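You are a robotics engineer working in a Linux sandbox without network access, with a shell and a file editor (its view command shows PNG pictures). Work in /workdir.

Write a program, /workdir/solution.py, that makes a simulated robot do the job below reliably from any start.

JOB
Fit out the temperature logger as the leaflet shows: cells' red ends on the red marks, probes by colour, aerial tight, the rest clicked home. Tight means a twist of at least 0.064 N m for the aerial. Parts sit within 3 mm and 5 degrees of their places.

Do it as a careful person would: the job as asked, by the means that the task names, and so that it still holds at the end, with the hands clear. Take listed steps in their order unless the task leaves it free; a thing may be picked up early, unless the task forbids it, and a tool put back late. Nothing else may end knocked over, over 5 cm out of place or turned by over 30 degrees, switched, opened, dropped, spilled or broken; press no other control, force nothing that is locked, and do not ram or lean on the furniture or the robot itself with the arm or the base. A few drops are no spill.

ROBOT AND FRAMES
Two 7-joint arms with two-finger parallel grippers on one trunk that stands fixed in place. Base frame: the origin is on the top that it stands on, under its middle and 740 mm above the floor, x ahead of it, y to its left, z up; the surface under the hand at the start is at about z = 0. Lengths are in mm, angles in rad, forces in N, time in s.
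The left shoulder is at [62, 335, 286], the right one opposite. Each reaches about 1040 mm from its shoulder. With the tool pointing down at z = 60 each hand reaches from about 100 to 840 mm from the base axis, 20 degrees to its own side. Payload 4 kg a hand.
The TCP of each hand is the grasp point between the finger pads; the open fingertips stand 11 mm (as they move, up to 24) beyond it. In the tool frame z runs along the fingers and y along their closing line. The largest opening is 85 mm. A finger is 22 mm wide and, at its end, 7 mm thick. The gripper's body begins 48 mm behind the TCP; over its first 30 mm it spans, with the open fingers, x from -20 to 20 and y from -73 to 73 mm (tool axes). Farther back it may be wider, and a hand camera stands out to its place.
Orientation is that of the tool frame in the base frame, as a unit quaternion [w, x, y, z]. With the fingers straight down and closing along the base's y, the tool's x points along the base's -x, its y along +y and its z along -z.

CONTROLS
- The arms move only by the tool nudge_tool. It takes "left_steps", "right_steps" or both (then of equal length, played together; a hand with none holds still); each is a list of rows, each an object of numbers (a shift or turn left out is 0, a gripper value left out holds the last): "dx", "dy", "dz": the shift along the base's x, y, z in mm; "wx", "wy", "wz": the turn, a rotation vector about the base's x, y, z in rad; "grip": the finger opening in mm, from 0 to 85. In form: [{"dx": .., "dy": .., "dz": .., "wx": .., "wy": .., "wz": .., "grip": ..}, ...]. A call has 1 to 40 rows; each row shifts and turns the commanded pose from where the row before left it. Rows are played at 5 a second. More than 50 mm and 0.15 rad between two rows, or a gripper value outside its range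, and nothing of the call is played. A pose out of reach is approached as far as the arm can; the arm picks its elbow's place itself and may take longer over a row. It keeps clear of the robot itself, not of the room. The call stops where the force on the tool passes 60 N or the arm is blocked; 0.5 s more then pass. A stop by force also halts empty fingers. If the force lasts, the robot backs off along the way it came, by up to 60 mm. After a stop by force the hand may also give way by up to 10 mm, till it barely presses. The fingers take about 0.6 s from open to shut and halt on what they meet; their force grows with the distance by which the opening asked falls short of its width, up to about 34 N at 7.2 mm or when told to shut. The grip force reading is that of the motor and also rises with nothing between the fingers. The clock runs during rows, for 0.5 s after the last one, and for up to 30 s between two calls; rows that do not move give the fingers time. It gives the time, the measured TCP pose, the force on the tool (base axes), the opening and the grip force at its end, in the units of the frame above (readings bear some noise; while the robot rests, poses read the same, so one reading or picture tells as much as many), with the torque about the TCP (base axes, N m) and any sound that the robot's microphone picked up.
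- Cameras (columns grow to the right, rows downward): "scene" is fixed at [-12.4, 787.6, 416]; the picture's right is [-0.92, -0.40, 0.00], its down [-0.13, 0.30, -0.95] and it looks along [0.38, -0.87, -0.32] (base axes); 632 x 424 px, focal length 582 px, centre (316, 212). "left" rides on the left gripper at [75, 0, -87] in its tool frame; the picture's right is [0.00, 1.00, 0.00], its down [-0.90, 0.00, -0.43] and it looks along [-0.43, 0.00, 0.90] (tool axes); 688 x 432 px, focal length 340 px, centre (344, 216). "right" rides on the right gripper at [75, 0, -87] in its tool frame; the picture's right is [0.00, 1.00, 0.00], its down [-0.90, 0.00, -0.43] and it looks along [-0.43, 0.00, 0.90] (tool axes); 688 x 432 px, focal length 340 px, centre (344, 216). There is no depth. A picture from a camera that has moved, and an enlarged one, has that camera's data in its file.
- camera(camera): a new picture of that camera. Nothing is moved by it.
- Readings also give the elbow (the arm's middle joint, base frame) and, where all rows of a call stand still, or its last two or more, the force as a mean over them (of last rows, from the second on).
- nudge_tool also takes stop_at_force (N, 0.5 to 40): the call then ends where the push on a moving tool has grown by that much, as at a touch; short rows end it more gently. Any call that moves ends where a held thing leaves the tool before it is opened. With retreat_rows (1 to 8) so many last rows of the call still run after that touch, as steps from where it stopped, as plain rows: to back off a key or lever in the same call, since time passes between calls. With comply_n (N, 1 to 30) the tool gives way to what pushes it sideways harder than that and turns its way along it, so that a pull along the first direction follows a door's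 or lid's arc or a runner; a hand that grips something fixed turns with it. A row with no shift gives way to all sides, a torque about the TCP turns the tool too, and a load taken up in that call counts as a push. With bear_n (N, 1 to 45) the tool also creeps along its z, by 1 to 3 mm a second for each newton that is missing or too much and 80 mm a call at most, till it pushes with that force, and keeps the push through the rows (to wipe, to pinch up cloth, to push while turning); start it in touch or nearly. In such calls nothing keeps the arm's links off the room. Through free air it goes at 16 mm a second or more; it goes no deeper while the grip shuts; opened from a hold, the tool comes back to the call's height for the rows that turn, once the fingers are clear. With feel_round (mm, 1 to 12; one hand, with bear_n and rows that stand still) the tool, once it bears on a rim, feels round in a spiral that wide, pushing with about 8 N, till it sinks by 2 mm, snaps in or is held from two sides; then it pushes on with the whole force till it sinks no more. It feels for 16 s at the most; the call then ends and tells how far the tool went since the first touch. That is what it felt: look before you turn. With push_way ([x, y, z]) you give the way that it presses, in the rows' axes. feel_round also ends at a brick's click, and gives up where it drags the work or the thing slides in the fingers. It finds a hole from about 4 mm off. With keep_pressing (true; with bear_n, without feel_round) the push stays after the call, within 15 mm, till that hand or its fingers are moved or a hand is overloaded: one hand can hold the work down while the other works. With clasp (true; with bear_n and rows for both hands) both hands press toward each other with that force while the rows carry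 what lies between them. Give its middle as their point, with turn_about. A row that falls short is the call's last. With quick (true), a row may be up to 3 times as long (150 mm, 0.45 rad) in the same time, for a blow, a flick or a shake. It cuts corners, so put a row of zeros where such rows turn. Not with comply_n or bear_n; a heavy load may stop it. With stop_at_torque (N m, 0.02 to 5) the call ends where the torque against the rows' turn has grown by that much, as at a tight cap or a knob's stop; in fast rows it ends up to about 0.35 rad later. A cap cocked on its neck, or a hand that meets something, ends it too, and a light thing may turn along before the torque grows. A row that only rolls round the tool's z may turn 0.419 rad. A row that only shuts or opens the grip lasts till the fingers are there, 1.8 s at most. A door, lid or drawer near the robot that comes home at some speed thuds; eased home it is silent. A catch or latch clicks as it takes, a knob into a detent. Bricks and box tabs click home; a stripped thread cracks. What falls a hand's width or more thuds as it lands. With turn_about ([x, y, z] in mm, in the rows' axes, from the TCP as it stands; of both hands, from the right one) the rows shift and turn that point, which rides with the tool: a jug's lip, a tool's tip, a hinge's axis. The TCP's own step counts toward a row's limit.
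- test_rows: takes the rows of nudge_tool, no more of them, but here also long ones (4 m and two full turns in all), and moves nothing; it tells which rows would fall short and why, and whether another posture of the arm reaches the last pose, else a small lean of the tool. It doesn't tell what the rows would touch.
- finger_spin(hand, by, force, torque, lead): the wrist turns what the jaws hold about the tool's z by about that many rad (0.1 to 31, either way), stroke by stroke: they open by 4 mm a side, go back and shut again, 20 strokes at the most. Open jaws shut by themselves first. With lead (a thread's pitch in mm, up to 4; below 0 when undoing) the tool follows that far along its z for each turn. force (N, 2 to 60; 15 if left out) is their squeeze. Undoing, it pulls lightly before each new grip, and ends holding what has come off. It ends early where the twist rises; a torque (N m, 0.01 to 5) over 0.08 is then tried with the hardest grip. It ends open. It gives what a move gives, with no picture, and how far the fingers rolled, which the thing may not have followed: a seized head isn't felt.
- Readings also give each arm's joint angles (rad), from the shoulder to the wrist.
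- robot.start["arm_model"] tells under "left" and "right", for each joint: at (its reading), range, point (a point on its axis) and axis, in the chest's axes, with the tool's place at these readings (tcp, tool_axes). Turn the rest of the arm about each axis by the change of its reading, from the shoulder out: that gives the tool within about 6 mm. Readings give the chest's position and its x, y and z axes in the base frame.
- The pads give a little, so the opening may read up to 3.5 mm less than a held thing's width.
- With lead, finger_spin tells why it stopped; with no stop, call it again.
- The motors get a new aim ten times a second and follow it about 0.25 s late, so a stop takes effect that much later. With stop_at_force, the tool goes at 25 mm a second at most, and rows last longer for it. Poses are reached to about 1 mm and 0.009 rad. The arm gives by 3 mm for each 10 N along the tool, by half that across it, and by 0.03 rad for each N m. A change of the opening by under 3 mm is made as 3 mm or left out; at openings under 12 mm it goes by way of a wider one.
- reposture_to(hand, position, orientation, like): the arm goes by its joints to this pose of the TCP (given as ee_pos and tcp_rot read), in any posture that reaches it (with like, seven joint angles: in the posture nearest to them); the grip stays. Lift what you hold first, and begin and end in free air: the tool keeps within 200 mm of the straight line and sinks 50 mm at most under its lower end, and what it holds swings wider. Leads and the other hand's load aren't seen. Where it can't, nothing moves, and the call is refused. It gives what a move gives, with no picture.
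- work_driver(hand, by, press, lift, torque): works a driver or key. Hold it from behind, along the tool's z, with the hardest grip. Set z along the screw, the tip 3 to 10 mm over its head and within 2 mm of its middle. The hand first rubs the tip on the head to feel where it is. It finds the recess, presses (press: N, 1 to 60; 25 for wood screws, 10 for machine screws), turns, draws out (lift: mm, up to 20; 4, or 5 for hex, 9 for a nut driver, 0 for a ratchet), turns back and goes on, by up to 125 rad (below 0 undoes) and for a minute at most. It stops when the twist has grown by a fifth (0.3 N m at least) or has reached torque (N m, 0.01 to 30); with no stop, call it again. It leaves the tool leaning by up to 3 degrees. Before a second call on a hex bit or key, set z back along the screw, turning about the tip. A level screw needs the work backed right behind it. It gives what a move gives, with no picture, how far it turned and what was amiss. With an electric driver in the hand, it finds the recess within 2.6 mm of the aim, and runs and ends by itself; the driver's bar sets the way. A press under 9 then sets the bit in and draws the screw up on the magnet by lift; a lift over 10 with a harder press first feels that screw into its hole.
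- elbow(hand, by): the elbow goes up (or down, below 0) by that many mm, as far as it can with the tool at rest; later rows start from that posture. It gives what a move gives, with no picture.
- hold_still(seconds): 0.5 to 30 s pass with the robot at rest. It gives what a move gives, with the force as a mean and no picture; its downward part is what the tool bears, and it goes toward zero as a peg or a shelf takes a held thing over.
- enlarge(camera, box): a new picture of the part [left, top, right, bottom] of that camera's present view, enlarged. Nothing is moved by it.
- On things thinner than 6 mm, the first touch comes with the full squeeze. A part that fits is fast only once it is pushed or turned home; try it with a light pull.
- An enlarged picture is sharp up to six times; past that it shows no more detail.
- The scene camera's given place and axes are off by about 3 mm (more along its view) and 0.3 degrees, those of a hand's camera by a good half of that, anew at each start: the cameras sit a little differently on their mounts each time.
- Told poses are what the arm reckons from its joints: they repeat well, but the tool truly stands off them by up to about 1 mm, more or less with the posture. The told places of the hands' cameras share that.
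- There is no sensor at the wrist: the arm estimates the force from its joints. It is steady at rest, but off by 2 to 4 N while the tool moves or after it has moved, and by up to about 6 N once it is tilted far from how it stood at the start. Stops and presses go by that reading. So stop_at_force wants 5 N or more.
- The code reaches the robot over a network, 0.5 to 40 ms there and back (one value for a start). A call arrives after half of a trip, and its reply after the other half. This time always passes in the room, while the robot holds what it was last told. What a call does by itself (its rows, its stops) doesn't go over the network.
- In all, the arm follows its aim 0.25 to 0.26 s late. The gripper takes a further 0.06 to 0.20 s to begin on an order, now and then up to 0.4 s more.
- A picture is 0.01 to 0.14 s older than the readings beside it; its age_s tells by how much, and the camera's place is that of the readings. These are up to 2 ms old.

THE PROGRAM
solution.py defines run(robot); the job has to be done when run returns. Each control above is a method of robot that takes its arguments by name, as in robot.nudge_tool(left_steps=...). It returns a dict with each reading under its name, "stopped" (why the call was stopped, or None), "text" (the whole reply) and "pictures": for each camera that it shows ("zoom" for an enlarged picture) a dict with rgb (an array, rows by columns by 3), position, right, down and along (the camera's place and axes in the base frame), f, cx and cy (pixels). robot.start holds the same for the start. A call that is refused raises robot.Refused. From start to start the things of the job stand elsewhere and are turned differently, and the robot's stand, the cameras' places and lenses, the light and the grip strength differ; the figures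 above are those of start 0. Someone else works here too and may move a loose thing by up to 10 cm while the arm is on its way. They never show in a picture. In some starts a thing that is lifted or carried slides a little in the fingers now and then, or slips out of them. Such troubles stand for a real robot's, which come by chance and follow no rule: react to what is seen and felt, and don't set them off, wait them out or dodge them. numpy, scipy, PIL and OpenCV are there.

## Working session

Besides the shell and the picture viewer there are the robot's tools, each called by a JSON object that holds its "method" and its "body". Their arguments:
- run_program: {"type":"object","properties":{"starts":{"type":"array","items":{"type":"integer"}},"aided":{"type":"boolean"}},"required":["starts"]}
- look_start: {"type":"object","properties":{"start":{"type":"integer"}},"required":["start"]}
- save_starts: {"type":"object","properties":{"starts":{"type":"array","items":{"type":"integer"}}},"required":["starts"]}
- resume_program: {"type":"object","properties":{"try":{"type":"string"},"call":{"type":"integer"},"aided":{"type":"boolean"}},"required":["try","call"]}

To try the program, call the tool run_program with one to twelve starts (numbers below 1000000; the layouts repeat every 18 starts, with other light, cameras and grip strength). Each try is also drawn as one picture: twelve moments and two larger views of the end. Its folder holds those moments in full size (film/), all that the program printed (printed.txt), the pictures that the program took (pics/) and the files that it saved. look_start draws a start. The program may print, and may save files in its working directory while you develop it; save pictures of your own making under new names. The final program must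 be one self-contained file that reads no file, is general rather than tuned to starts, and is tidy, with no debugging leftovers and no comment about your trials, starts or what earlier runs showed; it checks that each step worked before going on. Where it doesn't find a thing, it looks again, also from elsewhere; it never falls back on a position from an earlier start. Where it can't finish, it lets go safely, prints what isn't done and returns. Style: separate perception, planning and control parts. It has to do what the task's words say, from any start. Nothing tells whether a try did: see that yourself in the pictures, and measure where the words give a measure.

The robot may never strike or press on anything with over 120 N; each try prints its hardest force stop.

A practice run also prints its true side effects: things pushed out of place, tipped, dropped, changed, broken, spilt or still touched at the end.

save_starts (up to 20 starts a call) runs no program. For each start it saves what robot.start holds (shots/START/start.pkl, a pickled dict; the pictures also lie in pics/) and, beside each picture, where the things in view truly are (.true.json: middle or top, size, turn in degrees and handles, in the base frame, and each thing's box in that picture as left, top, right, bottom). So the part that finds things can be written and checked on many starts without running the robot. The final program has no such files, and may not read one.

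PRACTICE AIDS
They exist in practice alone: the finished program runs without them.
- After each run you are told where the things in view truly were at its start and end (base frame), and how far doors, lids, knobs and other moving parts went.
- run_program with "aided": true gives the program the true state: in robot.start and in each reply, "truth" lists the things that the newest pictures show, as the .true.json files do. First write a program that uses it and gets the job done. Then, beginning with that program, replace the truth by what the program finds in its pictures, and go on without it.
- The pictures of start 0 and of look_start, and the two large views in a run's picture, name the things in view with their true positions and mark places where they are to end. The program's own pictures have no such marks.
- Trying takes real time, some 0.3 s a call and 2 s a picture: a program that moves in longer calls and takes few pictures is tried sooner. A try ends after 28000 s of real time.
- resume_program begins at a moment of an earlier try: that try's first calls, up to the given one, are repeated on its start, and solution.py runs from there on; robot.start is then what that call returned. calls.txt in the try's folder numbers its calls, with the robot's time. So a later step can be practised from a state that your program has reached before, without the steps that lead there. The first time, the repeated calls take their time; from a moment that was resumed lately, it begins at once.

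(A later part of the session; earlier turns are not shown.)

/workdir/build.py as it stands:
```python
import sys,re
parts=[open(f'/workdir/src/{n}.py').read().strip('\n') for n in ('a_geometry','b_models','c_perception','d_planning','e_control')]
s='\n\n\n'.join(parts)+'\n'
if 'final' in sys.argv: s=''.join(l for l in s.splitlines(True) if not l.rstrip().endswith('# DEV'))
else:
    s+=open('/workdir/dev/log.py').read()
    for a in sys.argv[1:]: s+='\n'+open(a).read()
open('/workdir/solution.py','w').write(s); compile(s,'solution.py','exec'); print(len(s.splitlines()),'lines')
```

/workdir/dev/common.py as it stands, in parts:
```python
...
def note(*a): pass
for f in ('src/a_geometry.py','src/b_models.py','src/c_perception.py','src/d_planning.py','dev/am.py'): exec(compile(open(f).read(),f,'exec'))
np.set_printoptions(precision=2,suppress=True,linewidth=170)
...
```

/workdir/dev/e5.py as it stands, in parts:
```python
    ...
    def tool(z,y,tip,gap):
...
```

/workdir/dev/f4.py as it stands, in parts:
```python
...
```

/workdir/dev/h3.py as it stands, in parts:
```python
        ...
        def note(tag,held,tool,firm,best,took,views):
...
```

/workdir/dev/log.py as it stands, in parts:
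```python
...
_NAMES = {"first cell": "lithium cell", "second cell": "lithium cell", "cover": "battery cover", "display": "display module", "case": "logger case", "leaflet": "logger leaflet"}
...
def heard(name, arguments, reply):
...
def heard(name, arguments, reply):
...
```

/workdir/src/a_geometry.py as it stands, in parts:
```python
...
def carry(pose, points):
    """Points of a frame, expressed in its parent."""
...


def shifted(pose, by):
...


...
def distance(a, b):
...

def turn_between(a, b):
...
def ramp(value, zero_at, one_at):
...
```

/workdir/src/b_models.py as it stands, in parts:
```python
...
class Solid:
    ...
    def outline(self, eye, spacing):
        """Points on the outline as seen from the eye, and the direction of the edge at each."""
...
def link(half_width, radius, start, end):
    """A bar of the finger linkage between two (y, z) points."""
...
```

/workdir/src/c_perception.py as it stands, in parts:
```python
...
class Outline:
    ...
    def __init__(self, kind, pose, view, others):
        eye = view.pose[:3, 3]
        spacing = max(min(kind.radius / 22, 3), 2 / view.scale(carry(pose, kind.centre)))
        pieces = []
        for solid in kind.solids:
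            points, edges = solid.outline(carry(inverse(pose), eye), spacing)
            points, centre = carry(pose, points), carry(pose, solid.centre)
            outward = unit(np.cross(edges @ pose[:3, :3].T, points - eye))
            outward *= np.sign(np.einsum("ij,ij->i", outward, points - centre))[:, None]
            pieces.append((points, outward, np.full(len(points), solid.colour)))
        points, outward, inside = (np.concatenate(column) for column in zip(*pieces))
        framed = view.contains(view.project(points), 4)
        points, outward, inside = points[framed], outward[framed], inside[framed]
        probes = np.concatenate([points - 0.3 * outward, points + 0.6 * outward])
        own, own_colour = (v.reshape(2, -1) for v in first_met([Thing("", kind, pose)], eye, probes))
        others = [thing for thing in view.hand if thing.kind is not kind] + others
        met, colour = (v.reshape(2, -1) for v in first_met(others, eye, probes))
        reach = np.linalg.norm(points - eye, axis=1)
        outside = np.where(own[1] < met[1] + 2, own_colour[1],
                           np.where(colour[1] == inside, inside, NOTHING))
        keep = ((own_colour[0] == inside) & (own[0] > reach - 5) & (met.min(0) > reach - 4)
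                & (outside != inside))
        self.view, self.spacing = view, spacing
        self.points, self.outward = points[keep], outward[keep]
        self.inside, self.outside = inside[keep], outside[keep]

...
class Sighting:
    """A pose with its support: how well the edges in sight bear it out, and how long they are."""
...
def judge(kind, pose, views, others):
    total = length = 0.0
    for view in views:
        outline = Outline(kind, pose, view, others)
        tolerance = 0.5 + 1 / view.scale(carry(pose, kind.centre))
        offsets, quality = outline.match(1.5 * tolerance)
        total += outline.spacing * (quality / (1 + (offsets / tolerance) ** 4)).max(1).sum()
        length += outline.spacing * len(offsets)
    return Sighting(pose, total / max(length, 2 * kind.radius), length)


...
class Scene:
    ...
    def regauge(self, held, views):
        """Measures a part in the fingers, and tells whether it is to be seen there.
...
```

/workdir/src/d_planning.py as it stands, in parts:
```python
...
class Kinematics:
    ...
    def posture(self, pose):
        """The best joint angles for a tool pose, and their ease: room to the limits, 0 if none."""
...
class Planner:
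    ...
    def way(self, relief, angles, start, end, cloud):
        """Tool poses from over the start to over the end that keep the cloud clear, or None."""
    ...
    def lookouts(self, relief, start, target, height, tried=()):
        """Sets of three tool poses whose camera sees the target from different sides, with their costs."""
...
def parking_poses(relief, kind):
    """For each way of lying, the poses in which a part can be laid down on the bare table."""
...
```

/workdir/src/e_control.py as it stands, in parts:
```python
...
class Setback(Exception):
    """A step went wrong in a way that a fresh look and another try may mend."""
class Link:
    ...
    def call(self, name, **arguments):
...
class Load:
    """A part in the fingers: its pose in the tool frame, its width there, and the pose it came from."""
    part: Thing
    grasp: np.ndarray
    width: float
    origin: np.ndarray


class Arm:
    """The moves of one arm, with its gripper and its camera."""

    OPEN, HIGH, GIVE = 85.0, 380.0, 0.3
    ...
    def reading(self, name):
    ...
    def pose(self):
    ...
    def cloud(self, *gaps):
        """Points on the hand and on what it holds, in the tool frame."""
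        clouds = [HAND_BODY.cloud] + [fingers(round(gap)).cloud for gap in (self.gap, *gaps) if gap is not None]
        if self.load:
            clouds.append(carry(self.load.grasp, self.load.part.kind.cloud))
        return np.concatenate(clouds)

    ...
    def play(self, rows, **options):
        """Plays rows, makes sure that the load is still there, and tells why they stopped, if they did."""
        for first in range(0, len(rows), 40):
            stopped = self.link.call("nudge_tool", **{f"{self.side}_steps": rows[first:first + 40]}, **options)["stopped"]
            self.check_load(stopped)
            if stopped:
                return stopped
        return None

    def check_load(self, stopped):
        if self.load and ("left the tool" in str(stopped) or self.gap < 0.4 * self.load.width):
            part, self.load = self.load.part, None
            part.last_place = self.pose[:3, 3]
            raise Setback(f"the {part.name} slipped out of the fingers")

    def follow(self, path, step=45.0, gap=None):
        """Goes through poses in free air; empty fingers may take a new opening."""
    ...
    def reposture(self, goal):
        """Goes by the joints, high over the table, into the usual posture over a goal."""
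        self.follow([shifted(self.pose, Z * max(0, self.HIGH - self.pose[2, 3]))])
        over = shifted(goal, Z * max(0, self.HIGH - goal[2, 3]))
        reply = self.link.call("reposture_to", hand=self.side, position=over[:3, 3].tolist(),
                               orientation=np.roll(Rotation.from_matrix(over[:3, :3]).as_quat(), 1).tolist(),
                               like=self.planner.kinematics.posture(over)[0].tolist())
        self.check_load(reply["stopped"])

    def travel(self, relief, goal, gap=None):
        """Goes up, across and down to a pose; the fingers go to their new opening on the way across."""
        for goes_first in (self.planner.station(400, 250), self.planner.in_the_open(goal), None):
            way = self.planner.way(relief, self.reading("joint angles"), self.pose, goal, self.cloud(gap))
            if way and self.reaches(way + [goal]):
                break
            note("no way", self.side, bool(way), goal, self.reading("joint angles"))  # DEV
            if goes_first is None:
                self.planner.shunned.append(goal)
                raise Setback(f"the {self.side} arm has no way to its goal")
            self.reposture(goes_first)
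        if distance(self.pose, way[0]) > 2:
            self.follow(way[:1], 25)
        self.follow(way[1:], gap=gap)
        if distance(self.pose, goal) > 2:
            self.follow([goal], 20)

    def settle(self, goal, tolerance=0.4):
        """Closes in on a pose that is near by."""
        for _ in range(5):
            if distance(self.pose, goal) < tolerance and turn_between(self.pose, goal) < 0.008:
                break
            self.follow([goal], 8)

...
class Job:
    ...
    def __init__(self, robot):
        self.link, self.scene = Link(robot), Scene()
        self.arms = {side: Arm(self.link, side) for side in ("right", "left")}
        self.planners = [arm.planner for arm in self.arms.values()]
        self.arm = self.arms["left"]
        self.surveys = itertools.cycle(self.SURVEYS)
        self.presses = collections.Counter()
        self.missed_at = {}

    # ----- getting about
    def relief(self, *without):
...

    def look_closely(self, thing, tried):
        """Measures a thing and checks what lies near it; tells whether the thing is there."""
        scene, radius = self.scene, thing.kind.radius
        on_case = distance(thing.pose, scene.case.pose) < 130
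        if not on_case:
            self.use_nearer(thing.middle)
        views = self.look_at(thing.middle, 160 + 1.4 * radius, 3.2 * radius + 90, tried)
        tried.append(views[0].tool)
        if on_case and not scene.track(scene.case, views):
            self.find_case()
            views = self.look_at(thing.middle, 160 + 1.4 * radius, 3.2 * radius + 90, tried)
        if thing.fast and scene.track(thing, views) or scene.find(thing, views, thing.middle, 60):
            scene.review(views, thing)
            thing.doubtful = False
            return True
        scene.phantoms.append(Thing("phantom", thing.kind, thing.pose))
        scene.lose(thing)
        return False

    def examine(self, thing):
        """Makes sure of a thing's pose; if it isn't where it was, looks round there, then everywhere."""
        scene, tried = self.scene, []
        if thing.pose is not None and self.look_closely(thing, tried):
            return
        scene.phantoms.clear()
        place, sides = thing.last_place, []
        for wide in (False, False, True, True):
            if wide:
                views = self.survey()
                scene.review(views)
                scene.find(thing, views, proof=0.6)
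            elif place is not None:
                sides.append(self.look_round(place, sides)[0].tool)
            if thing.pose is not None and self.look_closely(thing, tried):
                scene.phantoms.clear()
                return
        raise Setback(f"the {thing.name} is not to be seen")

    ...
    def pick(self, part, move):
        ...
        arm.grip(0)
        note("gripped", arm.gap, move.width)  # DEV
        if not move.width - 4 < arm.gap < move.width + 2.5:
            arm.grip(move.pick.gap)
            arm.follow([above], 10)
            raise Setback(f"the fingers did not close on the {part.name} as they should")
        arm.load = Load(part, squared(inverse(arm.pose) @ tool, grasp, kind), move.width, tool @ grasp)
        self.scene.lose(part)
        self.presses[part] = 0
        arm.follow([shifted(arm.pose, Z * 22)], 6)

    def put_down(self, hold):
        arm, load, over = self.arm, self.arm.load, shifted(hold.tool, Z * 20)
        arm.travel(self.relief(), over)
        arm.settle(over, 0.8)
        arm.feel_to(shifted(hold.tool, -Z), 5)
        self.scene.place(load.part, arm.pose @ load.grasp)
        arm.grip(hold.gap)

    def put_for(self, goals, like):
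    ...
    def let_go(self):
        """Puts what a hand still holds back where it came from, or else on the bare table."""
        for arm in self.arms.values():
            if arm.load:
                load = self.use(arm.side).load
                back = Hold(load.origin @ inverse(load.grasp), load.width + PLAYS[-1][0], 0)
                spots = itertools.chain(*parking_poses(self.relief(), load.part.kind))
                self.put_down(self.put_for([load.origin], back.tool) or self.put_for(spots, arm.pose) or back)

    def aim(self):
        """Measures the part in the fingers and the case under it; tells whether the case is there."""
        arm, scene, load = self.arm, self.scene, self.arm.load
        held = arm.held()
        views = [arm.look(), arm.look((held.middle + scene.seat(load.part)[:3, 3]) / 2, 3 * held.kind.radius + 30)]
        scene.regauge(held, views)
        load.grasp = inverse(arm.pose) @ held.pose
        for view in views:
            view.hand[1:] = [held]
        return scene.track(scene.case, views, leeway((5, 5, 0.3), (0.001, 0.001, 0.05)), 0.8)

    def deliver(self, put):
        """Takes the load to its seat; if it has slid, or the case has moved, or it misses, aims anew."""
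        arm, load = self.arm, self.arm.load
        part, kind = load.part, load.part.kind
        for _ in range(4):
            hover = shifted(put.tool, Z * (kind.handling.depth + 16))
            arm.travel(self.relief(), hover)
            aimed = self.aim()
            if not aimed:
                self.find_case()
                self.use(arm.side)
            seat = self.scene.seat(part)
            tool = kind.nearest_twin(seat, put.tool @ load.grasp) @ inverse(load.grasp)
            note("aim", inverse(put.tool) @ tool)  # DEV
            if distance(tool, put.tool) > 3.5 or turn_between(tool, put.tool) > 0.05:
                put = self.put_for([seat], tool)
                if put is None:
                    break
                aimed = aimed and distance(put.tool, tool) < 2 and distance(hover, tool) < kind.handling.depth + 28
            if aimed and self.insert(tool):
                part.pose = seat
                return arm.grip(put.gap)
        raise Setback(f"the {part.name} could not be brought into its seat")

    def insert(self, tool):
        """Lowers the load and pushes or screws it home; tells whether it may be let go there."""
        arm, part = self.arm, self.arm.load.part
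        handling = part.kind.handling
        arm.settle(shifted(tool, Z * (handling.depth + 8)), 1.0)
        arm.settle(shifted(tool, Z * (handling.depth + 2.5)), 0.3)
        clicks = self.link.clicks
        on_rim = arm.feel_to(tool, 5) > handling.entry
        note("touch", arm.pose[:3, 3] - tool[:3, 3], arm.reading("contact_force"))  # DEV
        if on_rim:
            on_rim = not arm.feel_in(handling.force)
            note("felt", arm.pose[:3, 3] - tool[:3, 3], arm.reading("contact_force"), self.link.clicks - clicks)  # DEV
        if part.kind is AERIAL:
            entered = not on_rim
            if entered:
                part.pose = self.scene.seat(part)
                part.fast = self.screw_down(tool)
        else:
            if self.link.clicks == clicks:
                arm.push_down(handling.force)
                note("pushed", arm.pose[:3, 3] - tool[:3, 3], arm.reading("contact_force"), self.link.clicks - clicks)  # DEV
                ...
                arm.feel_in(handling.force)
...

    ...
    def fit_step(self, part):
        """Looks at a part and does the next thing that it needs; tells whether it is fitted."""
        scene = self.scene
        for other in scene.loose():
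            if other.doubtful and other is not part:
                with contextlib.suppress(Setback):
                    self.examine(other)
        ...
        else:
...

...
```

```bash
cd /workdir && rm -rf src_bak4 && cp -r src src_bak4 && python - <<'E'
import re
def sub(f,a,b):
    s=open(f).read(); assert s.count(a)==1,(f,a,s.count(a)); open(f,'w').write(s.replace(a,b))
c='src/c_perception.py'; e='src/e_control.py'
sub(c,'''        keep = ((own_colour[0] == inside) & (own[0] > reach - 5) & (met.min(0) > reach - 4)
                & (outside != inside))
        self.view, self.spacing = view, spacing
''','''        in_sight = (own_colour[0] == inside) & (own[0] > reach - 5) & (met.min(0) > reach - 4)
        keep = in_sight & (outside != inside)
        self.view, self.spacing = view, spacing
        self.length = spacing * (in_sight if kind.solids[0].glancing else keep).sum()
''')
sub(c,'''    total = length = 0.0
''','''    total = judged = length = 0.0
''')
sub(c,'''        length += outline.spacing * len(offsets)
    return Sighting(pose, total / max(length, 2 * kind.radius), length)''','''        judged += outline.spacing * len(offsets)
        length += outline.length
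    return Sighting(pose, total / max(judged, 2 * kind.radius), length)''')

sub(e,'''    """A part in the fingers: its pose in the tool frame, its width there, and the pose it came from."""
    part: Thing
    grasp: np.ndarray
    width: float
    origin: np.ndarray
''','''    """A part in the fingers: its pose in the tool frame, its width there, and the pose it came from.

    Once it has slid by an unknown amount, the sag is how much lower it may hang.
    """
    part: Thing
    grasp: np.ndarray
    width: float
    origin: np.ndarray
    sag: float = 0.0
''')
sub(e,'''            clouds.append(carry(self.load.grasp, self.load.part.kind.cloud))
''','''            part = carry(self.load.grasp, self.load.part.kind.cloud)
            clouds += [part - sag * self.pose[2, :3] for sag in {0, self.load.sag}]
''')
sub(e,'''            self.check_load(stopped)
            if stopped:''','''            self.check_load()
            if stopped:''')
sub(e,'''    def check_load(self, stopped):
        if self.load and ("left the tool" in str(stopped) or self.gap < 0.4 * self.load.width):
            part, self.load = self.load.part, None
            part.last_place = self.pose[:3, 3]
            raise Setback(f"the {part.name} slipped out of the fingers")
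''','''    def check_load(self):
        """Notices a load that has gone, or that has slid until the fingers hold a thinner piece of it."""
        load = self.load
        if load and self.gap < 2:
            self.load, load.part.last_place = None, self.pose[:3, 3]
            raise Setback(f"the {load.part.name} slipped out of the fingers")
        if load and not load.sag and self.gap < 0.75 * load.width:
            self.distrust_load()

    def distrust_load(self):
        self.load.sag = 45.0
        raise Setback(f"the {self.load.part.name} has slid in the fingers")
''')
sub(e,'''        reply = self.link.call("reposture_to", hand=self.side, position=over[:3, 3].tolist(),
                               orientation=np.roll(Rotation.from_matrix(over[:3, :3]).as_quat(), 1).tolist(),
                               like=self.planner.kinematics.posture(over)[0].tolist())
        self.check_load(reply["stopped"])
''','''        self.link.call("reposture_to", hand=self.side, position=over[:3, 3].tolist(),
                       orientation=np.roll(Rotation.from_matrix(over[:3, :3]).as_quat(), 1).tolist(),
                       like=self.planner.kinematics.posture(over)[0].tolist())
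        self.check_load()
''')
sub(e,'''        self.follow(way[1:], gap=gap)
''','''        self.follow(way[1:], 20 if self.load else 45, gap)
''')
sub(e,'''        """Closes in on a pose that is near by."""
        for _ in range(5):
            if distance(self.pose, goal) < tolerance and turn_between(self.pose, goal) < 0.008:
                break
''','''        """Closes in on a pose that is near by, unless the tool already bears on something."""
        for _ in range(5):
            there = distance(self.pose, goal) < tolerance and turn_between(self.pose, goal) < 0.008
            if there or self.reading("contact_force")[2] > 9:
                break
''')
sub(e,'''        self.missed_at = {}
''','''        self.lookouts = collections.defaultdict(list)
        self.missed_at, self.distrusted = {}, set()
''')
sub(e,'''    def look_closely(self, thing, tried):
        """Measures a thing and checks what lies near it; tells whether the thing is there."""
        scene, radius = self.scene, thing.kind.radius
''','''    def look_closely(self, thing):
        """Measures a thing, from a new side, and checks what lies near it; tells whether it is there."""
        scene, radius, tried = self.scene, thing.kind.radius, self.lookouts[thing][-2:]
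''')
sub(e,'''        tried.append(views[0].tool)
        if on_case and not''','''        self.lookouts[thing].append(views[0].tool)
        if on_case and not''')
sub(e,'''        scene, tried = self.scene, []
        if thing.pose is not None and self.look_closely(thing, tried):
            return
''','''        scene = self.scene
        if thing.pose is not None and self.look_closely(thing):
            return
''')
sub(e,'''            if thing.pose is not None and self.look_closely(thing, tried):
                scene.phantoms.clear()''','''            if thing.pose is not None and self.look_closely(thing):
                scene.phantoms.clear()''')
sub(e,'''        self.presses[part] = 0
''','''        self.presses[part], self.lookouts[part] = 0, []
''')
sub(e,'''        arm, load, over = self.arm, self.arm.load, shifted(hold.tool, Z * 20)
        arm.travel(self.relief(), over)
        arm.settle(over, 0.8)
''','''        arm, load = self.arm, self.arm.load
        if not is_over(arm.pose, hold.tool):
            over = shifted(hold.tool, Z * (20 + load.sag))
            arm.travel(self.relief(), over)
            arm.settle(over, 0.8)
''')
sub(e,'''                spots = itertools.chain(*parking_poses(self.relief(), load.part.kind))
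                self.put_down(self.put_for([load.origin], back.tool) or self.put_for(spots, arm.pose) or back)
''','''                spots = itertools.chain(*parking_poses(self.relief(), load.part.kind))
                if is_over(arm.pose, back.tool):
                    self.put_down(back)
                else:
                    home = None if load.sag else self.put_for([load.origin], back.tool)
                    self.put_down(home or self.put_for(spots, arm.pose) or back)
''')
sub(e,'''        scene.regauge(held, views)
        load.grasp''','''        if not scene.regauge(held, views) and load.part not in self.distrusted:
            self.distrusted.add(load.part)
            arm.distrust_load()
        load.grasp''')
sub(e,'''            entered = not on_rim
            if entered:''','''            entered = not on_rim and arm.pose[2, 3] - tool[2, 3] > 1.5
            if entered:''')
E
grep -n "^def " src/a_geometry.py; sed -n '/^def distance/,/^def /p;/^def turn_between/,/^def /p' src/a_geometry.py
```

```text
26:def unit(v):
31:def wrap(angle):
35:def rot(vector):
40:def rotvec(matrix):
44:def rot_between(a, b):
52:def angle_between(a, b):
56:def frame(rotation=None, place=(0, 0, 0)):
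64:def flat(x, y, z, yaw=0.0):
68:def inverse(pose):
72:def carry(pose, points):
77:def shifted(pose, by):
81:def turned_about(pose, rotation, pivot):
87:def yaw_of(pose):
91:def distance(a, b):
95:def turn_between(a, b):
99:def ramp(value, zero_at, one_at):
103:def disc(radius):
111:def tool_rotation(heading, lean=(0, 0, 0)):
116:def heading_and_lean(pose):
121:def tool_line(start, end, extra_turns=0, step=15.0, turn_step=0.1):
def distance(a, b):
    return float(np.linalg.norm(a[:3, 3] - b[:3, 3]))


def turn_between(a, b):
def turn_between(a, b):
    return float(np.linalg.norm(rotvec(a[:3, :3] @ b[:3, :3].T)))


def ramp(value, zero_at, one_at):
```

```bash
cd /workdir && python - <<'E'
f='src/a_geometry.py'; s=open(f).read()
a='''def ramp(value'''
s=s.replace(a,'''def is_over(a, b):
    """Whether the first pose is the second one, only higher."""
    return math.hypot(*(a - b)[:2, 3]) < 2 and a[2, 3] > b[2, 3] and turn_between(a, b) < 0.03


'''+a,1); open(f,'w').write(s)
E
cat > dev/drop.py <<'E'
# ---- practice only: lets parts go at random moments of the carry
_DROP = dict(plan=None, seen=0, last=None)
_play = Arm.play
def _dplay(self, rows, **options):
    D = _DROP
    if D["plan"] is None:
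        D["rng"] = rng = np.random.default_rng(int(self.first_view.rgb.sum()))
        names = [rng.choice(["first cell", "second cell"]), rng.choice(["cover", "display", "memory stick"]), "aerial", *rng.choice(["purple probe", "green probe", "yellow probe", "red probe"], 1, replace=False)]
        D["plan"] = {str(n): rng.choice(["lift", "across", "across", "across"]) for n in names}
    if self.load and not options and self.load.part.name in D["plan"]:
        name = self.load.part.name; when = D["plan"][name]
        tot = np.array([[r.get(k, 0) for k in ("dx", "dy", "dz")] for r in rows]).sum(0)
        if when == "lift" and abs(tot[2] - 22) < 0.1 or when == "across" and math.hypot(*tot[:2]) > 80:
            k = int(D["rng"].integers(0, min(38, len(rows)) - 3)) if when == "across" else 1
            rows = [dict(r) for r in rows]
            rows[k]["grip"] = float(self.load.width + 5); rows[k + 2]["grip"] = 0.0
            del D["plan"][name]
            note("DROP", name, when, k, len(rows), self.pose[:3, 3], tot)
            try:
                return _play(self, rows, **options)
            finally:
                _call(self.link, name)
    return _play(self, rows, **options)
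def _call(link, name):
    for k in range(2):
        r = link.robot.camera(camera="scene"); heard("camera", {"camera": "scene"}, r)
        note("LIES", name, [(t["centre"], t.get("tilt")) for t in r["truth"] if t["name"] == _NAMES.get(name, name)], link.readings["left_ee_pos"], link.readings["right_ee_pos"])
        if k == 0: r = link.robot.hold_still(seconds=4); heard("hold_still", {}, r)
Arm.play = _dplay
E
python build.py dev/drop.py && python dev/f4.py 021_start87 39 | tail -30
```

```text
2217 lines
tilt 1 -> 4 [ 0.4 -0.1  1.6] 0.70 981 merit 492
tilt 85 -> 71 [ 4.7 10.   1.9] 0.52 1026 merit 331
tilt 86 -> 71 [ 0.  -1.1  1.8] 0.61 1023 merit 418
tilt 91 -> 90 [ 7.3 -6.6  8.1] 0.22 1410 merit 33
tilt 0 -> 4 [ 0.4 -0.1  1.6] 0.70 981 merit 492
tilt 4 -> 4 [ 0.4 -0.1  1.5] 0.71 984 merit 498
tilt 0 -> 4 [ 0.4 -0.1  1.6] 0.70 981 merit 492
tilt 4 -> 4 [ 0.4 -0.1  1.6] 0.70 981 merit 492
tilt 86 -> 71 [ 0.4 -0.2  1.6] 0.63 1023 merit 444
tilt 4 -> 4 [ 0.4 -0.1  1.6] 0.70 981 merit 492
tilt 4 -> 4 [ 0.5 -0.1  1.6] 0.70 981 merit 492
tilt 94 -> 95 [ 7.2 -0.5 10.5] 0.28 1695 merit 133
tilt 0 -> 4 [ 0.4 -0.1  1.6] 0.71 984 merit 498
tilt 4 -> 4 [ 0.4 -0.1  1.6] 0.70 981 merit 492
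tilt 4 -> 4 [ 0.4 -0.1  1.6] 0.71 984 merit 498
tilt 4 -> 4 [ 0.4 -0.1  1.6] 0.71 984 merit 497
tilt 86 -> 71 [ 0.3 -0.2  1.5] 0.63 1026 merit 445
tilt 4 -> 4 [ 0.4 -0.1  1.6] 0.71 984 merit 497
tilt 94 -> 95 [ 7.5 -0.7 11. ] 0.28 1629 merit 123
tilt 0 -> 0 [ 0.4 -0.2  2. ] 0.64 987 merit 433
hint
tilt 0 -> 4 [ 0.4 -0.1  1.6] 0.70 981 merit 492
tilt 0 -> 4 [ 0.5 -0.1  1.6] 0.70 981 merit 492
```

```bash
cd /workdir && cat dev/par.sh dev/f2.py; nproc
```

```text
#!/bin/bash
export OMP_NUM_THREADS=1 OPENBLAS_NUM_THREADS=1
python3 "$@" $(seq 18 26) > /tmp/o1 2>&1 & python3 "$@" $(seq 27 35) > /tmp/o2 2>&1; wait; cat /tmp/o1 /tmp/o2
exec(open('/workdir/dev/ev.py').read())
# replays the finds of a run in order, with the scene as the replay has it
pat=os.environ.get('PAT','01[45]'); only=os.environ.get('ONLY')
for d in dirs(pat):
    out=[]
    for e in events(d):
        if e['what']!='find' or (only and not re.search(only,e['name'])): continue
        sc,by,V=restore(d,e); th=by[e['name']]
        for t in sc.parts:
            if t.pose is not None and np.abs(err(e,t,t.pose)).max()>15: t.pose=None
        res={}
        def note(tag,thing,pose,support,found,views): res.update(pose=pose,support=support)
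        t0=time.time(); sc.find(th,V,*e['k']['a'],**e['k']['kw']); E=err(e,th,res['pose'])
        bad=np.abs(E[:2]).max()>6
        out.append(f"{'**' if bad else ''}{e['name'][:7]}/{len(V)} {res['support'] or 0:.2f}"+(f" {E.round()}#{e['n']}" if bad else '')+f" {time.time()-t0:.0f}s")
    print(d.split('start')[1],'; '.join(out),flush=True)
2
```

{"method": "run_program", "body": {"starts": [90,91,92,93,94,95], "aided": true}}

```text
start 90: the program ran to its end; ended at 1432 s after 867 calls; force stops 0; side effects: none; picture: runs/023_start90/film.png
truly, at the start (base frame, mm): logger case middle [352.0, 7.0, 29.0], turned -100.0 degrees; lithium cell middle [342.0, 309.0, 23.0], turned -3.0 degrees; lithium cell middle [263.0, 113.0, 13.0], turned 163.0 degrees; battery cover middle [440.0, 303.0, 28.0], turned -118.0 degrees; display module middle [260.0, -161.0, 12.0], turned 24.0 degrees; memory stick middle [369.0, -217.0, 16.0], turned 150.0 degrees; aerial middle [351.0, -304.0, 53.0], turned -96.0 degrees; red probe middle [411.0, -240.0, 55.0], turned -96.0 degrees; yellow probe middle [404.0, -316.0, 55.0], turned -96.0 degrees; green probe middle [415.0, -202.0, 55.0], turned -96.0 degrees; purple probe middle [408.0, -278.0, 55.0], turned -96.0 degrees; logger leaflet middle [587.0, -47.0, 133.0], turned -94.0 degrees; probe board middle [352.0, -253.0, 13.0], turned -96.0 degrees; battery board middle [375.0, 272.0, 7.0], turned -93.0 degrees
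truly, at the end (base frame, mm): logger case middle [352.0, 6.0, 29.0], turned -100.0 degrees; battery cover middle [304.0, 15.0, 52.0], turned -100.0 degrees; display module middle [359.0, 61.0, 40.0], turned -100.0 degrees; memory stick middle [344.0, -22.0, 48.0], turned -101.0 degrees; aerial middle [378.0, -84.0, 82.0], turned 119.0 degrees; red probe middle [408.0, 82.0, 65.0], turned -64.0 degrees; yellow probe middle [402.0, 44.0, 65.0], turned -74.0 degrees; green probe middle [395.0, 7.0, 65.0], turned -94.0 degrees; purple probe middle [388.0, -31.0, 65.0], turned -97.0 degrees
Setback: the first cell slipped out of the fingers.
[275 427s] no way right True [ 249.2 -135.2   60.7]r[ 83.6 129.8 -21.5] [3.039, -1.239, 1.351, 2.096, 1.171, 1.587, 1.11] 
Setback: the memory stick slipped out of the fingers.
Setback: the memory stick is not to be seen.
Setback: the aerial has slid in the fingers.
All parts are fitted.

start 91: the program ran to its end; ended at 690 s after 347 calls; force stops 0; side effects: none; picture: runs/023_start91/film.png
truly, at the start (base frame, mm): logger case middle [172.0, 111.0, 29.0], turned 69.0 degrees; lithium cell middle [316.0, 365.0, 23.0], turned 4.0 degrees; battery cover middle [337.0, 423.0, 27.0], turned 143.0 degrees; display module middle [235.0, -100.0, 22.0], turned -54.0 degrees; memory stick middle [333.0, -251.0, 6.0], turned -113.0 degrees; aerial middle [233.0, -191.0, 53.0], turned -90.0 degrees; red probe middle [287.0, -122.0, 55.0], turned -90.0 degrees; yellow probe middle [287.0, -198.0, 55.0], turned -90.0 degrees; green probe middle [287.0, -84.0, 55.0], turned -90.0 degrees; purple probe middle [287.0, -160.0, 55.0], turned -90.0 degrees; logger leaflet middle [510.0, 15.0, 133.0], turned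 -92.0 degrees; battery board middle [278.0, 354.0, 7.0], turned -81.0 degrees; probe board middle [229.0, -141.0, 13.0], turned -90.0 degrees
truly, at the end (base frame, mm): logger case middle [172.0, 111.0, 29.0], turned 69.0 degrees; lithium cell middle [208.0, 67.0, 49.0], turned 69.0 degrees; lithium cell middle [229.0, 120.0, 49.0], turned 69.0 degrees; battery cover middle [286.0, 335.0, 34.0], turned 130.0 degrees; display module middle [235.0, -100.0, 22.0], turned -54.0 degrees; memory stick middle [333.0, -251.0, 6.0], turned -113.0 degrees; aerial middle [233.0, -191.0, 53.0], turned -90.0 degrees; red probe middle [287.0, -122.0, 55.0], turned -90.0 degrees; yellow probe middle [287.0, -198.0, 55.0], turned -90.0 degrees; green probe middle [287.0, -84.0, 55.0], turned -90.0 degrees; purple probe middle [287.0, -160.0, 55.0], turned -90.0 degrees; battery board middle [278.0, 354.0, 7.0], turned -81.0 degrees
Setback: the second cell slipped out of the fingers.
[174 300s] no way left True [208.8  66.9 103.2]r[-101.8  148.4    0. ] [1.25, -1.168, 1.707, 2.281, 1.065, 1.138, -0.222] 
Setback: the cover slipped out of the fingers.
Setback: there is no room to take hold of the cover.
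Setback: there is no room to take hold of the cover.
Setback: there is no room to take hold of the cover.
Setback: there is no room to take hold of the cover.
Setback: there is no room to take hold of the cover.
Setback: there is no room to take hold of the cover.
Setback: there is no room to take hold of the cover.
Setback: there is no room to take hold of the cover.
Setback: there is no room to take hold of the cover.
Setback: there is no room to take hold of the cover.
Setback: there is no room to take hold of the cover.
Not fitted: cover, display, memory stick, aerial, purple probe, green probe, yellow probe, red probe.

start 92: the program ran to its end; ended at 784 s after 407 calls; force stops 0; side effects: none; picture: runs/023_start92/film.png
truly, at the start (base frame, mm): logger case middle [213.0, 102.0, 29.0], turned -156.0 degrees; lithium cell middle [237.0, 416.0, 23.0], turned 136.0 degrees; lithium cell middle [196.0, 283.0, 23.0], turned -85.0 degrees; battery cover middle [329.0, 416.0, 26.0], turned 75.0 degrees; display module middle [183.0, -73.0, 22.0], turned 81.0 degrees; memory stick middle [350.0, -185.0, 6.0], turned -24.0 degrees; aerial middle [241.0, -197.0, 53.0], turned -98.0 degrees; red probe middle [304.0, -136.0, 55.0], turned -98.0 degrees; yellow probe middle [293.0, -211.0, 55.0], turned -98.0 degrees; green probe middle [309.0, -98.0, 55.0], turned -98.0 degrees; purple probe middle [298.0, -173.0, 55.0], turned -98.0 degrees; logger leaflet middle [494.0, 194.0, 133.0], turned -94.0 degrees; probe board middle [244.0, -147.0, 13.0], turned -98.0 degrees; battery board middle [262.0, 342.0, 7.0], turned -79.0 degrees
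truly, at the end (base frame, mm): logger case middle [213.0, 102.0, 29.0], turned -156.0 degrees; lithium cell middle [219.0, 158.0, 49.0], turned -156.0 degrees; lithium cell middle [167.0, 135.0, 49.0], turned -156.0 degrees; battery cover middle [221.0, 277.0, 34.0], turned 170.0 degrees; display module middle [183.0, -73.0, 22.0], turned 81.0 degrees; memory stick middle [350.0, -185.0, 6.0], turned -24.0 degrees; aerial middle [241.0, -197.0, 53.0], turned -98.0 degrees; red probe middle [304.0, -136.0, 55.0], turned -98.0 degrees; yellow probe middle [293.0, -211.0, 55.0], turned -98.0 degrees; green probe middle [309.0, -98.0, 55.0], turned -98.0 degrees; purple probe middle [298.0, -173.0, 55.0], turned -98.0 degrees; battery board middle [262.0, 342.0, 7.0], turned -79.0 degrees
Setback: the second cell slipped out of the fingers.
Setback: the cover slipped out of the fingers.
Setback: there is no room to take hold of the cover.
Setback: there is no room to take hold of the cover.
Setback: there is no room to take hold of the cover.
Setback: there is no room to take hold of the cover.
Setback: there is no room to take hold of the cover.
Setback: there is no room to take hold of the cover.
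Setback: there is no room to take hold of the cover.
Setback: there is no room to take hold of the cover.
Setback: there is no room to take hold of the cover.
Setback: there is no room to take hold of the cover.
Setback: there is no room to take hold of the cover.
Not fitted: cover, display, memory stick, aerial, purple probe, green probe, yellow probe, red probe.

start 93: the program ran to its end; ended at 928 s after 592 calls; force stops 0; side effects: none; picture: runs/023_start93/film.png
truly, at the start (base frame, mm): logger case middle [278.0, 12.0, 29.0], turned 100.0 degrees; lithium cell middle [341.0, 291.0, 23.0], turned -12.0 degrees; lithium cell middle [317.0, 195.0, 23.0], turned 0.0 degrees; battery cover middle [413.0, 241.0, 26.0], turned -102.0 degrees; display module middle [278.0, -184.0, 17.0], turned 16.0 degrees; memory stick middle [438.0, -170.0, 13.0], turned 80.0 degrees; aerial middle [373.0, -311.0, 53.0], turned -78.0 degrees; red probe middle [411.0, -232.0, 55.0], turned -78.0 degrees; yellow probe middle [427.0, -306.0, 55.0], turned -78.0 degrees; green probe middle [403.0, -195.0, 55.0], turned -78.0 degrees; purple probe middle [419.0, -269.0, 55.0], turned -78.0 degrees; logger leaflet middle [606.0, -29.0, 133.0], turned -97.0 degrees; probe board middle [359.0, -263.0, 13.0], turned -78.0 degrees; battery board middle [368.0, 250.0, 7.0], turned -102.0 degrees
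truly, at the end (base frame, mm): logger case middle [269.0, 99.0, 29.0], turned 93.0 degrees; battery cover middle [318.0, 101.0, 52.0], turned -87.0 degrees; display module middle [275.0, 45.0, 42.0], turned 91.0 degrees; memory stick middle [271.0, 128.0, 48.0], turned 93.0 degrees; aerial middle [111.0, 258.0, 7.0], turned -113.0 degrees; red probe middle [411.0, -232.0, 55.0], turned -78.0 degrees; yellow probe middle [427.0, -306.0, 55.0], turned -78.0 degrees; green probe middle [403.0, -195.0, 55.0], turned -78.0 degrees; purple probe middle [419.0, -269.0, 55.0], turned -78.0 degrees; battery board middle [378.0, 282.0, 7.0], turned -105.0 degrees
Setback: the first cell slipped out of the fingers.
Setback: the display slipped out of the fingers.
Setback: the aerial slipped out of the fingers.
Setback: there is no room to take hold of the aerial.
Setback: there is no room to take hold of the aerial.
Setback: there is no room to take hold of the aerial.
Setback: there is no room to take hold of the aerial.
Setback: there is no room to take hold of the aerial.
Setback: there is no room to take hold of the aerial.
Setback: there is no room to take hold of the aerial.
Setback: there is no room to take hold of the aerial.
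Setback: there is no room to take hold of the aerial.
Setback: there is no room to take hold of the aerial.
Setback: there is no room to take hold of the aerial.
Not fitted: aerial, purple probe, green probe, yellow probe, red probe.

start 94: the program ran to its end; ended at 1365 s after 826 calls; force stops 0; side effects: none; picture: runs/023_start94/film.png
truly, at the start (base frame, mm): logger case middle [307.0, -5.0, 29.0], turned -151.0 degrees; lithium cell middle [334.0, 390.0, 13.0], turned -5.0 degrees; lithium cell middle [334.0, 296.0, 23.0], turned -11.0 degrees; battery cover middle [418.0, 302.0, 28.0], turned 90.0 degrees; display module middle [354.0, -155.0, 17.0], turned 175.0 degrees; memory stick middle [280.0, -164.0, 6.0], turned -33.0 degrees; aerial middle [367.0, -322.0, 53.0], turned -95.0 degrees; red probe middle [426.0, -258.0, 55.0], turned -95.0 degrees; yellow probe middle [420.0, -333.0, 55.0], turned -95.0 degrees; green probe middle [430.0, -220.0, 55.0], turned -95.0 degrees; purple probe middle [423.0, -296.0, 55.0], turned -95.0 degrees; logger leaflet middle [595.0, 3.0, 133.0], turned -85.0 degrees; probe board middle [367.0, -272.0, 13.0], turned -95.0 degrees; battery board middle [360.0, 288.0, 7.0], turned -93.0 degrees
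truly, at the end (base frame, mm): logger case middle [307.0, -5.0, 29.0], turned -151.0 degrees; battery cover middle [283.0, 38.0, 52.0], turned 29.0 degrees; display module middle [354.0, 25.0, 40.0], turned -151.0 degrees; memory stick middle [279.0, -17.0, 48.0], turned -151.0 degrees; aerial middle [254.0, -82.0, 82.0], turned -95.0 degrees; red probe middle [401.0, -1.0, 65.0], turned -82.0 degrees; yellow probe middle [367.0, -19.0, 65.0], turned -97.0 degrees; green probe middle [334.0, -38.0, 65.0], turned -117.0 degrees; purple probe middle [301.0, -56.0, 65.0], turned -37.0 degrees; battery board middle [360.0, 288.0, 7.0], turned -93.0 degrees
Setback: the first cell slipped out of the fingers.
Setback: the cover slipped out of the fingers.
[457 706s] no way right True [ 321.6 -506.2   57.1]r[-100.7 -101.   -41.7] [-2.328, -0.763, -1.559, 2.354, -0.925, 1.042, 0.845] 
Setback: the aerial has slid in the fingers.
Setback: the purple probe slipped out of the fingers.
All parts are fitted.

start 95: the program ran to its end; ended at 1426 s after 777 calls; force stops 0; side effects: none; picture: runs/023_start95/film.png
truly, at the start (base frame, mm): logger case middle [302.0, 64.0, 29.0], turned 96.0 degrees; lithium cell middle [269.0, 347.0, 23.0], turned 21.0 degrees; lithium cell middle [312.0, 244.0, 23.0], turned 159.0 degrees; battery cover middle [367.0, 317.0, 28.0], turned 94.0 degrees; display module middle [225.0, -187.0, 22.0], turned -84.0 degrees; memory stick middle [316.0, -219.0, 16.0], turned 57.0 degrees; aerial middle [303.0, -262.0, 53.0], turned -87.0 degrees; red probe middle [353.0, -190.0, 55.0], turned -87.0 degrees; yellow probe middle [358.0, -266.0, 55.0], turned -87.0 degrees; green probe middle [351.0, -152.0, 55.0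], turned -87.0 degrees; purple probe middle [356.0, -228.0, 55.0], turned -87.0 degrees; logger leaflet middle [524.0, -25.0, 133.0], turned -87.0 degrees; probe board middle [297.0, -212.0, 13.0], turned -87.0 degrees
truly, at the end (base frame, mm): logger case middle [302.0, 64.0, 29.0], turned 96.0 degrees; battery cover middle [350.0, 69.0, 52.0], turned 96.0 degrees; display module middle [311.0, 10.0, 40.0], turned 96.0 degrees; memory stick middle [301.0, 94.0, 48.0], turned 96.0 degrees; aerial middle [251.0, 143.0, 82.0], turned -58.0 degrees; red probe middle [353.0, -190.0, 55.0], turned -87.0 degrees; yellow probe middle [357.0, -265.0, 55.0], turned -87.0 degrees; green probe middle [283.0, 28.0, 44.0], turned -180.0 degrees; purple probe middle [257.0, 89.0, 65.0], turned -90.0 degrees; battery board middle [314.0, 327.0, 7.0], turned -69.0 degrees
Setback: the first cell slipped out of the fingers.
Setback: the cover slipped out of the fingers.
[370 585s] no way right True [ 366.  -291.7  123.1]r[  0. 180.   0.] [-2.159, -0.202, -2.473, 2.417, -0.23, 0.578, 3.011] 
Setback: the memory stick is no longer where it was.
Setback: the memory stick is no longer where it was.
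[440 735s] no way right True [ 415.2 -424.9   55. ]r[-131.6  -55.   -70.4] [-2.409, -0.749, -1.737, 2.19, -0.901, 1.028, 0.145] 
Setback: the aerial slipped out of the fingers.
Setback: the green probe slipped out of the fingers.
[670 1193s] no way right True [259.5 198.  253. ]r[127.3 127.3   0. ] [0.808, 0.232, -0.682, 1.838, 0.164, 1.122, 0.023] 
[673 1201s] no way right True [259.5 198.  253. ]r[127.3 127.3   0. ] [0.243, 0.082, 0.017, 1.538, -0.002, 1.52, -1.798] 
[676 1210s] no way right True [259.5 198.  253. ]r[127.3 127.3   0. ] [0.941, 0.614, -0.024, 0.764, 0.019, 1.763, 0.614] 
Setback: the right arm has no way to its goal.
[680 1212s] no way right True [186.5 178.4 253. ]r[ 90.  155.9   0. ] [0.813, 0.576, -0.155, 1.25, 0.086, 1.321, 1.127] 
[683 1223s] no way right True [186.5 178.4 253. ]r[ 90.  155.9   0. ] [0.288, 0.08, 0.065, 1.543, -0.003, 1.517, -1.792] 
[686 1234s] no way right True [186.5 178.4 253. ]r[ 90.  155.9   0. ] [0.946, 0.585, 0.024, 0.817, -0.016, 1.742, 1.164] 
Setback: the right arm has no way to its goal.
[687 1234s] no way right True [293.7 181.2 253. ]r[  0. 180.   0.] [0.946, 0.585, 0.024, 0.817, -0.016, 1.742, 1.164] 
[690 1244s] no way right True [293.7 181.2 253. ]r[  0. 180.   0.] [0.318, 0.079, 0.101, 1.543, -0.009, 1.518, -1.787] 
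[693 1258s] no way right True [293.7 181.2 253. ]r[  0. 180.   0.] [0.918, 0.592, -0.054, 0.808, 0.035, 1.745, 2.187] 
Setback: the right arm has no way to its goal.
Setback: there is no room to take hold of the green probe.
Setback: there is no room to take hold of the green probe.
Setback: there is no room to take hold of the green probe.
Setback: there is no room to take hold of the green probe.
Setback: there is no room to take hold of the green probe.
Setback: there is no room to take hold of the green probe.
Setback: there is no room to take hold of the green probe.
Setback: there is no room to take hold of the green probe.
Not fitted: green probe, yellow probe, red probe.
```

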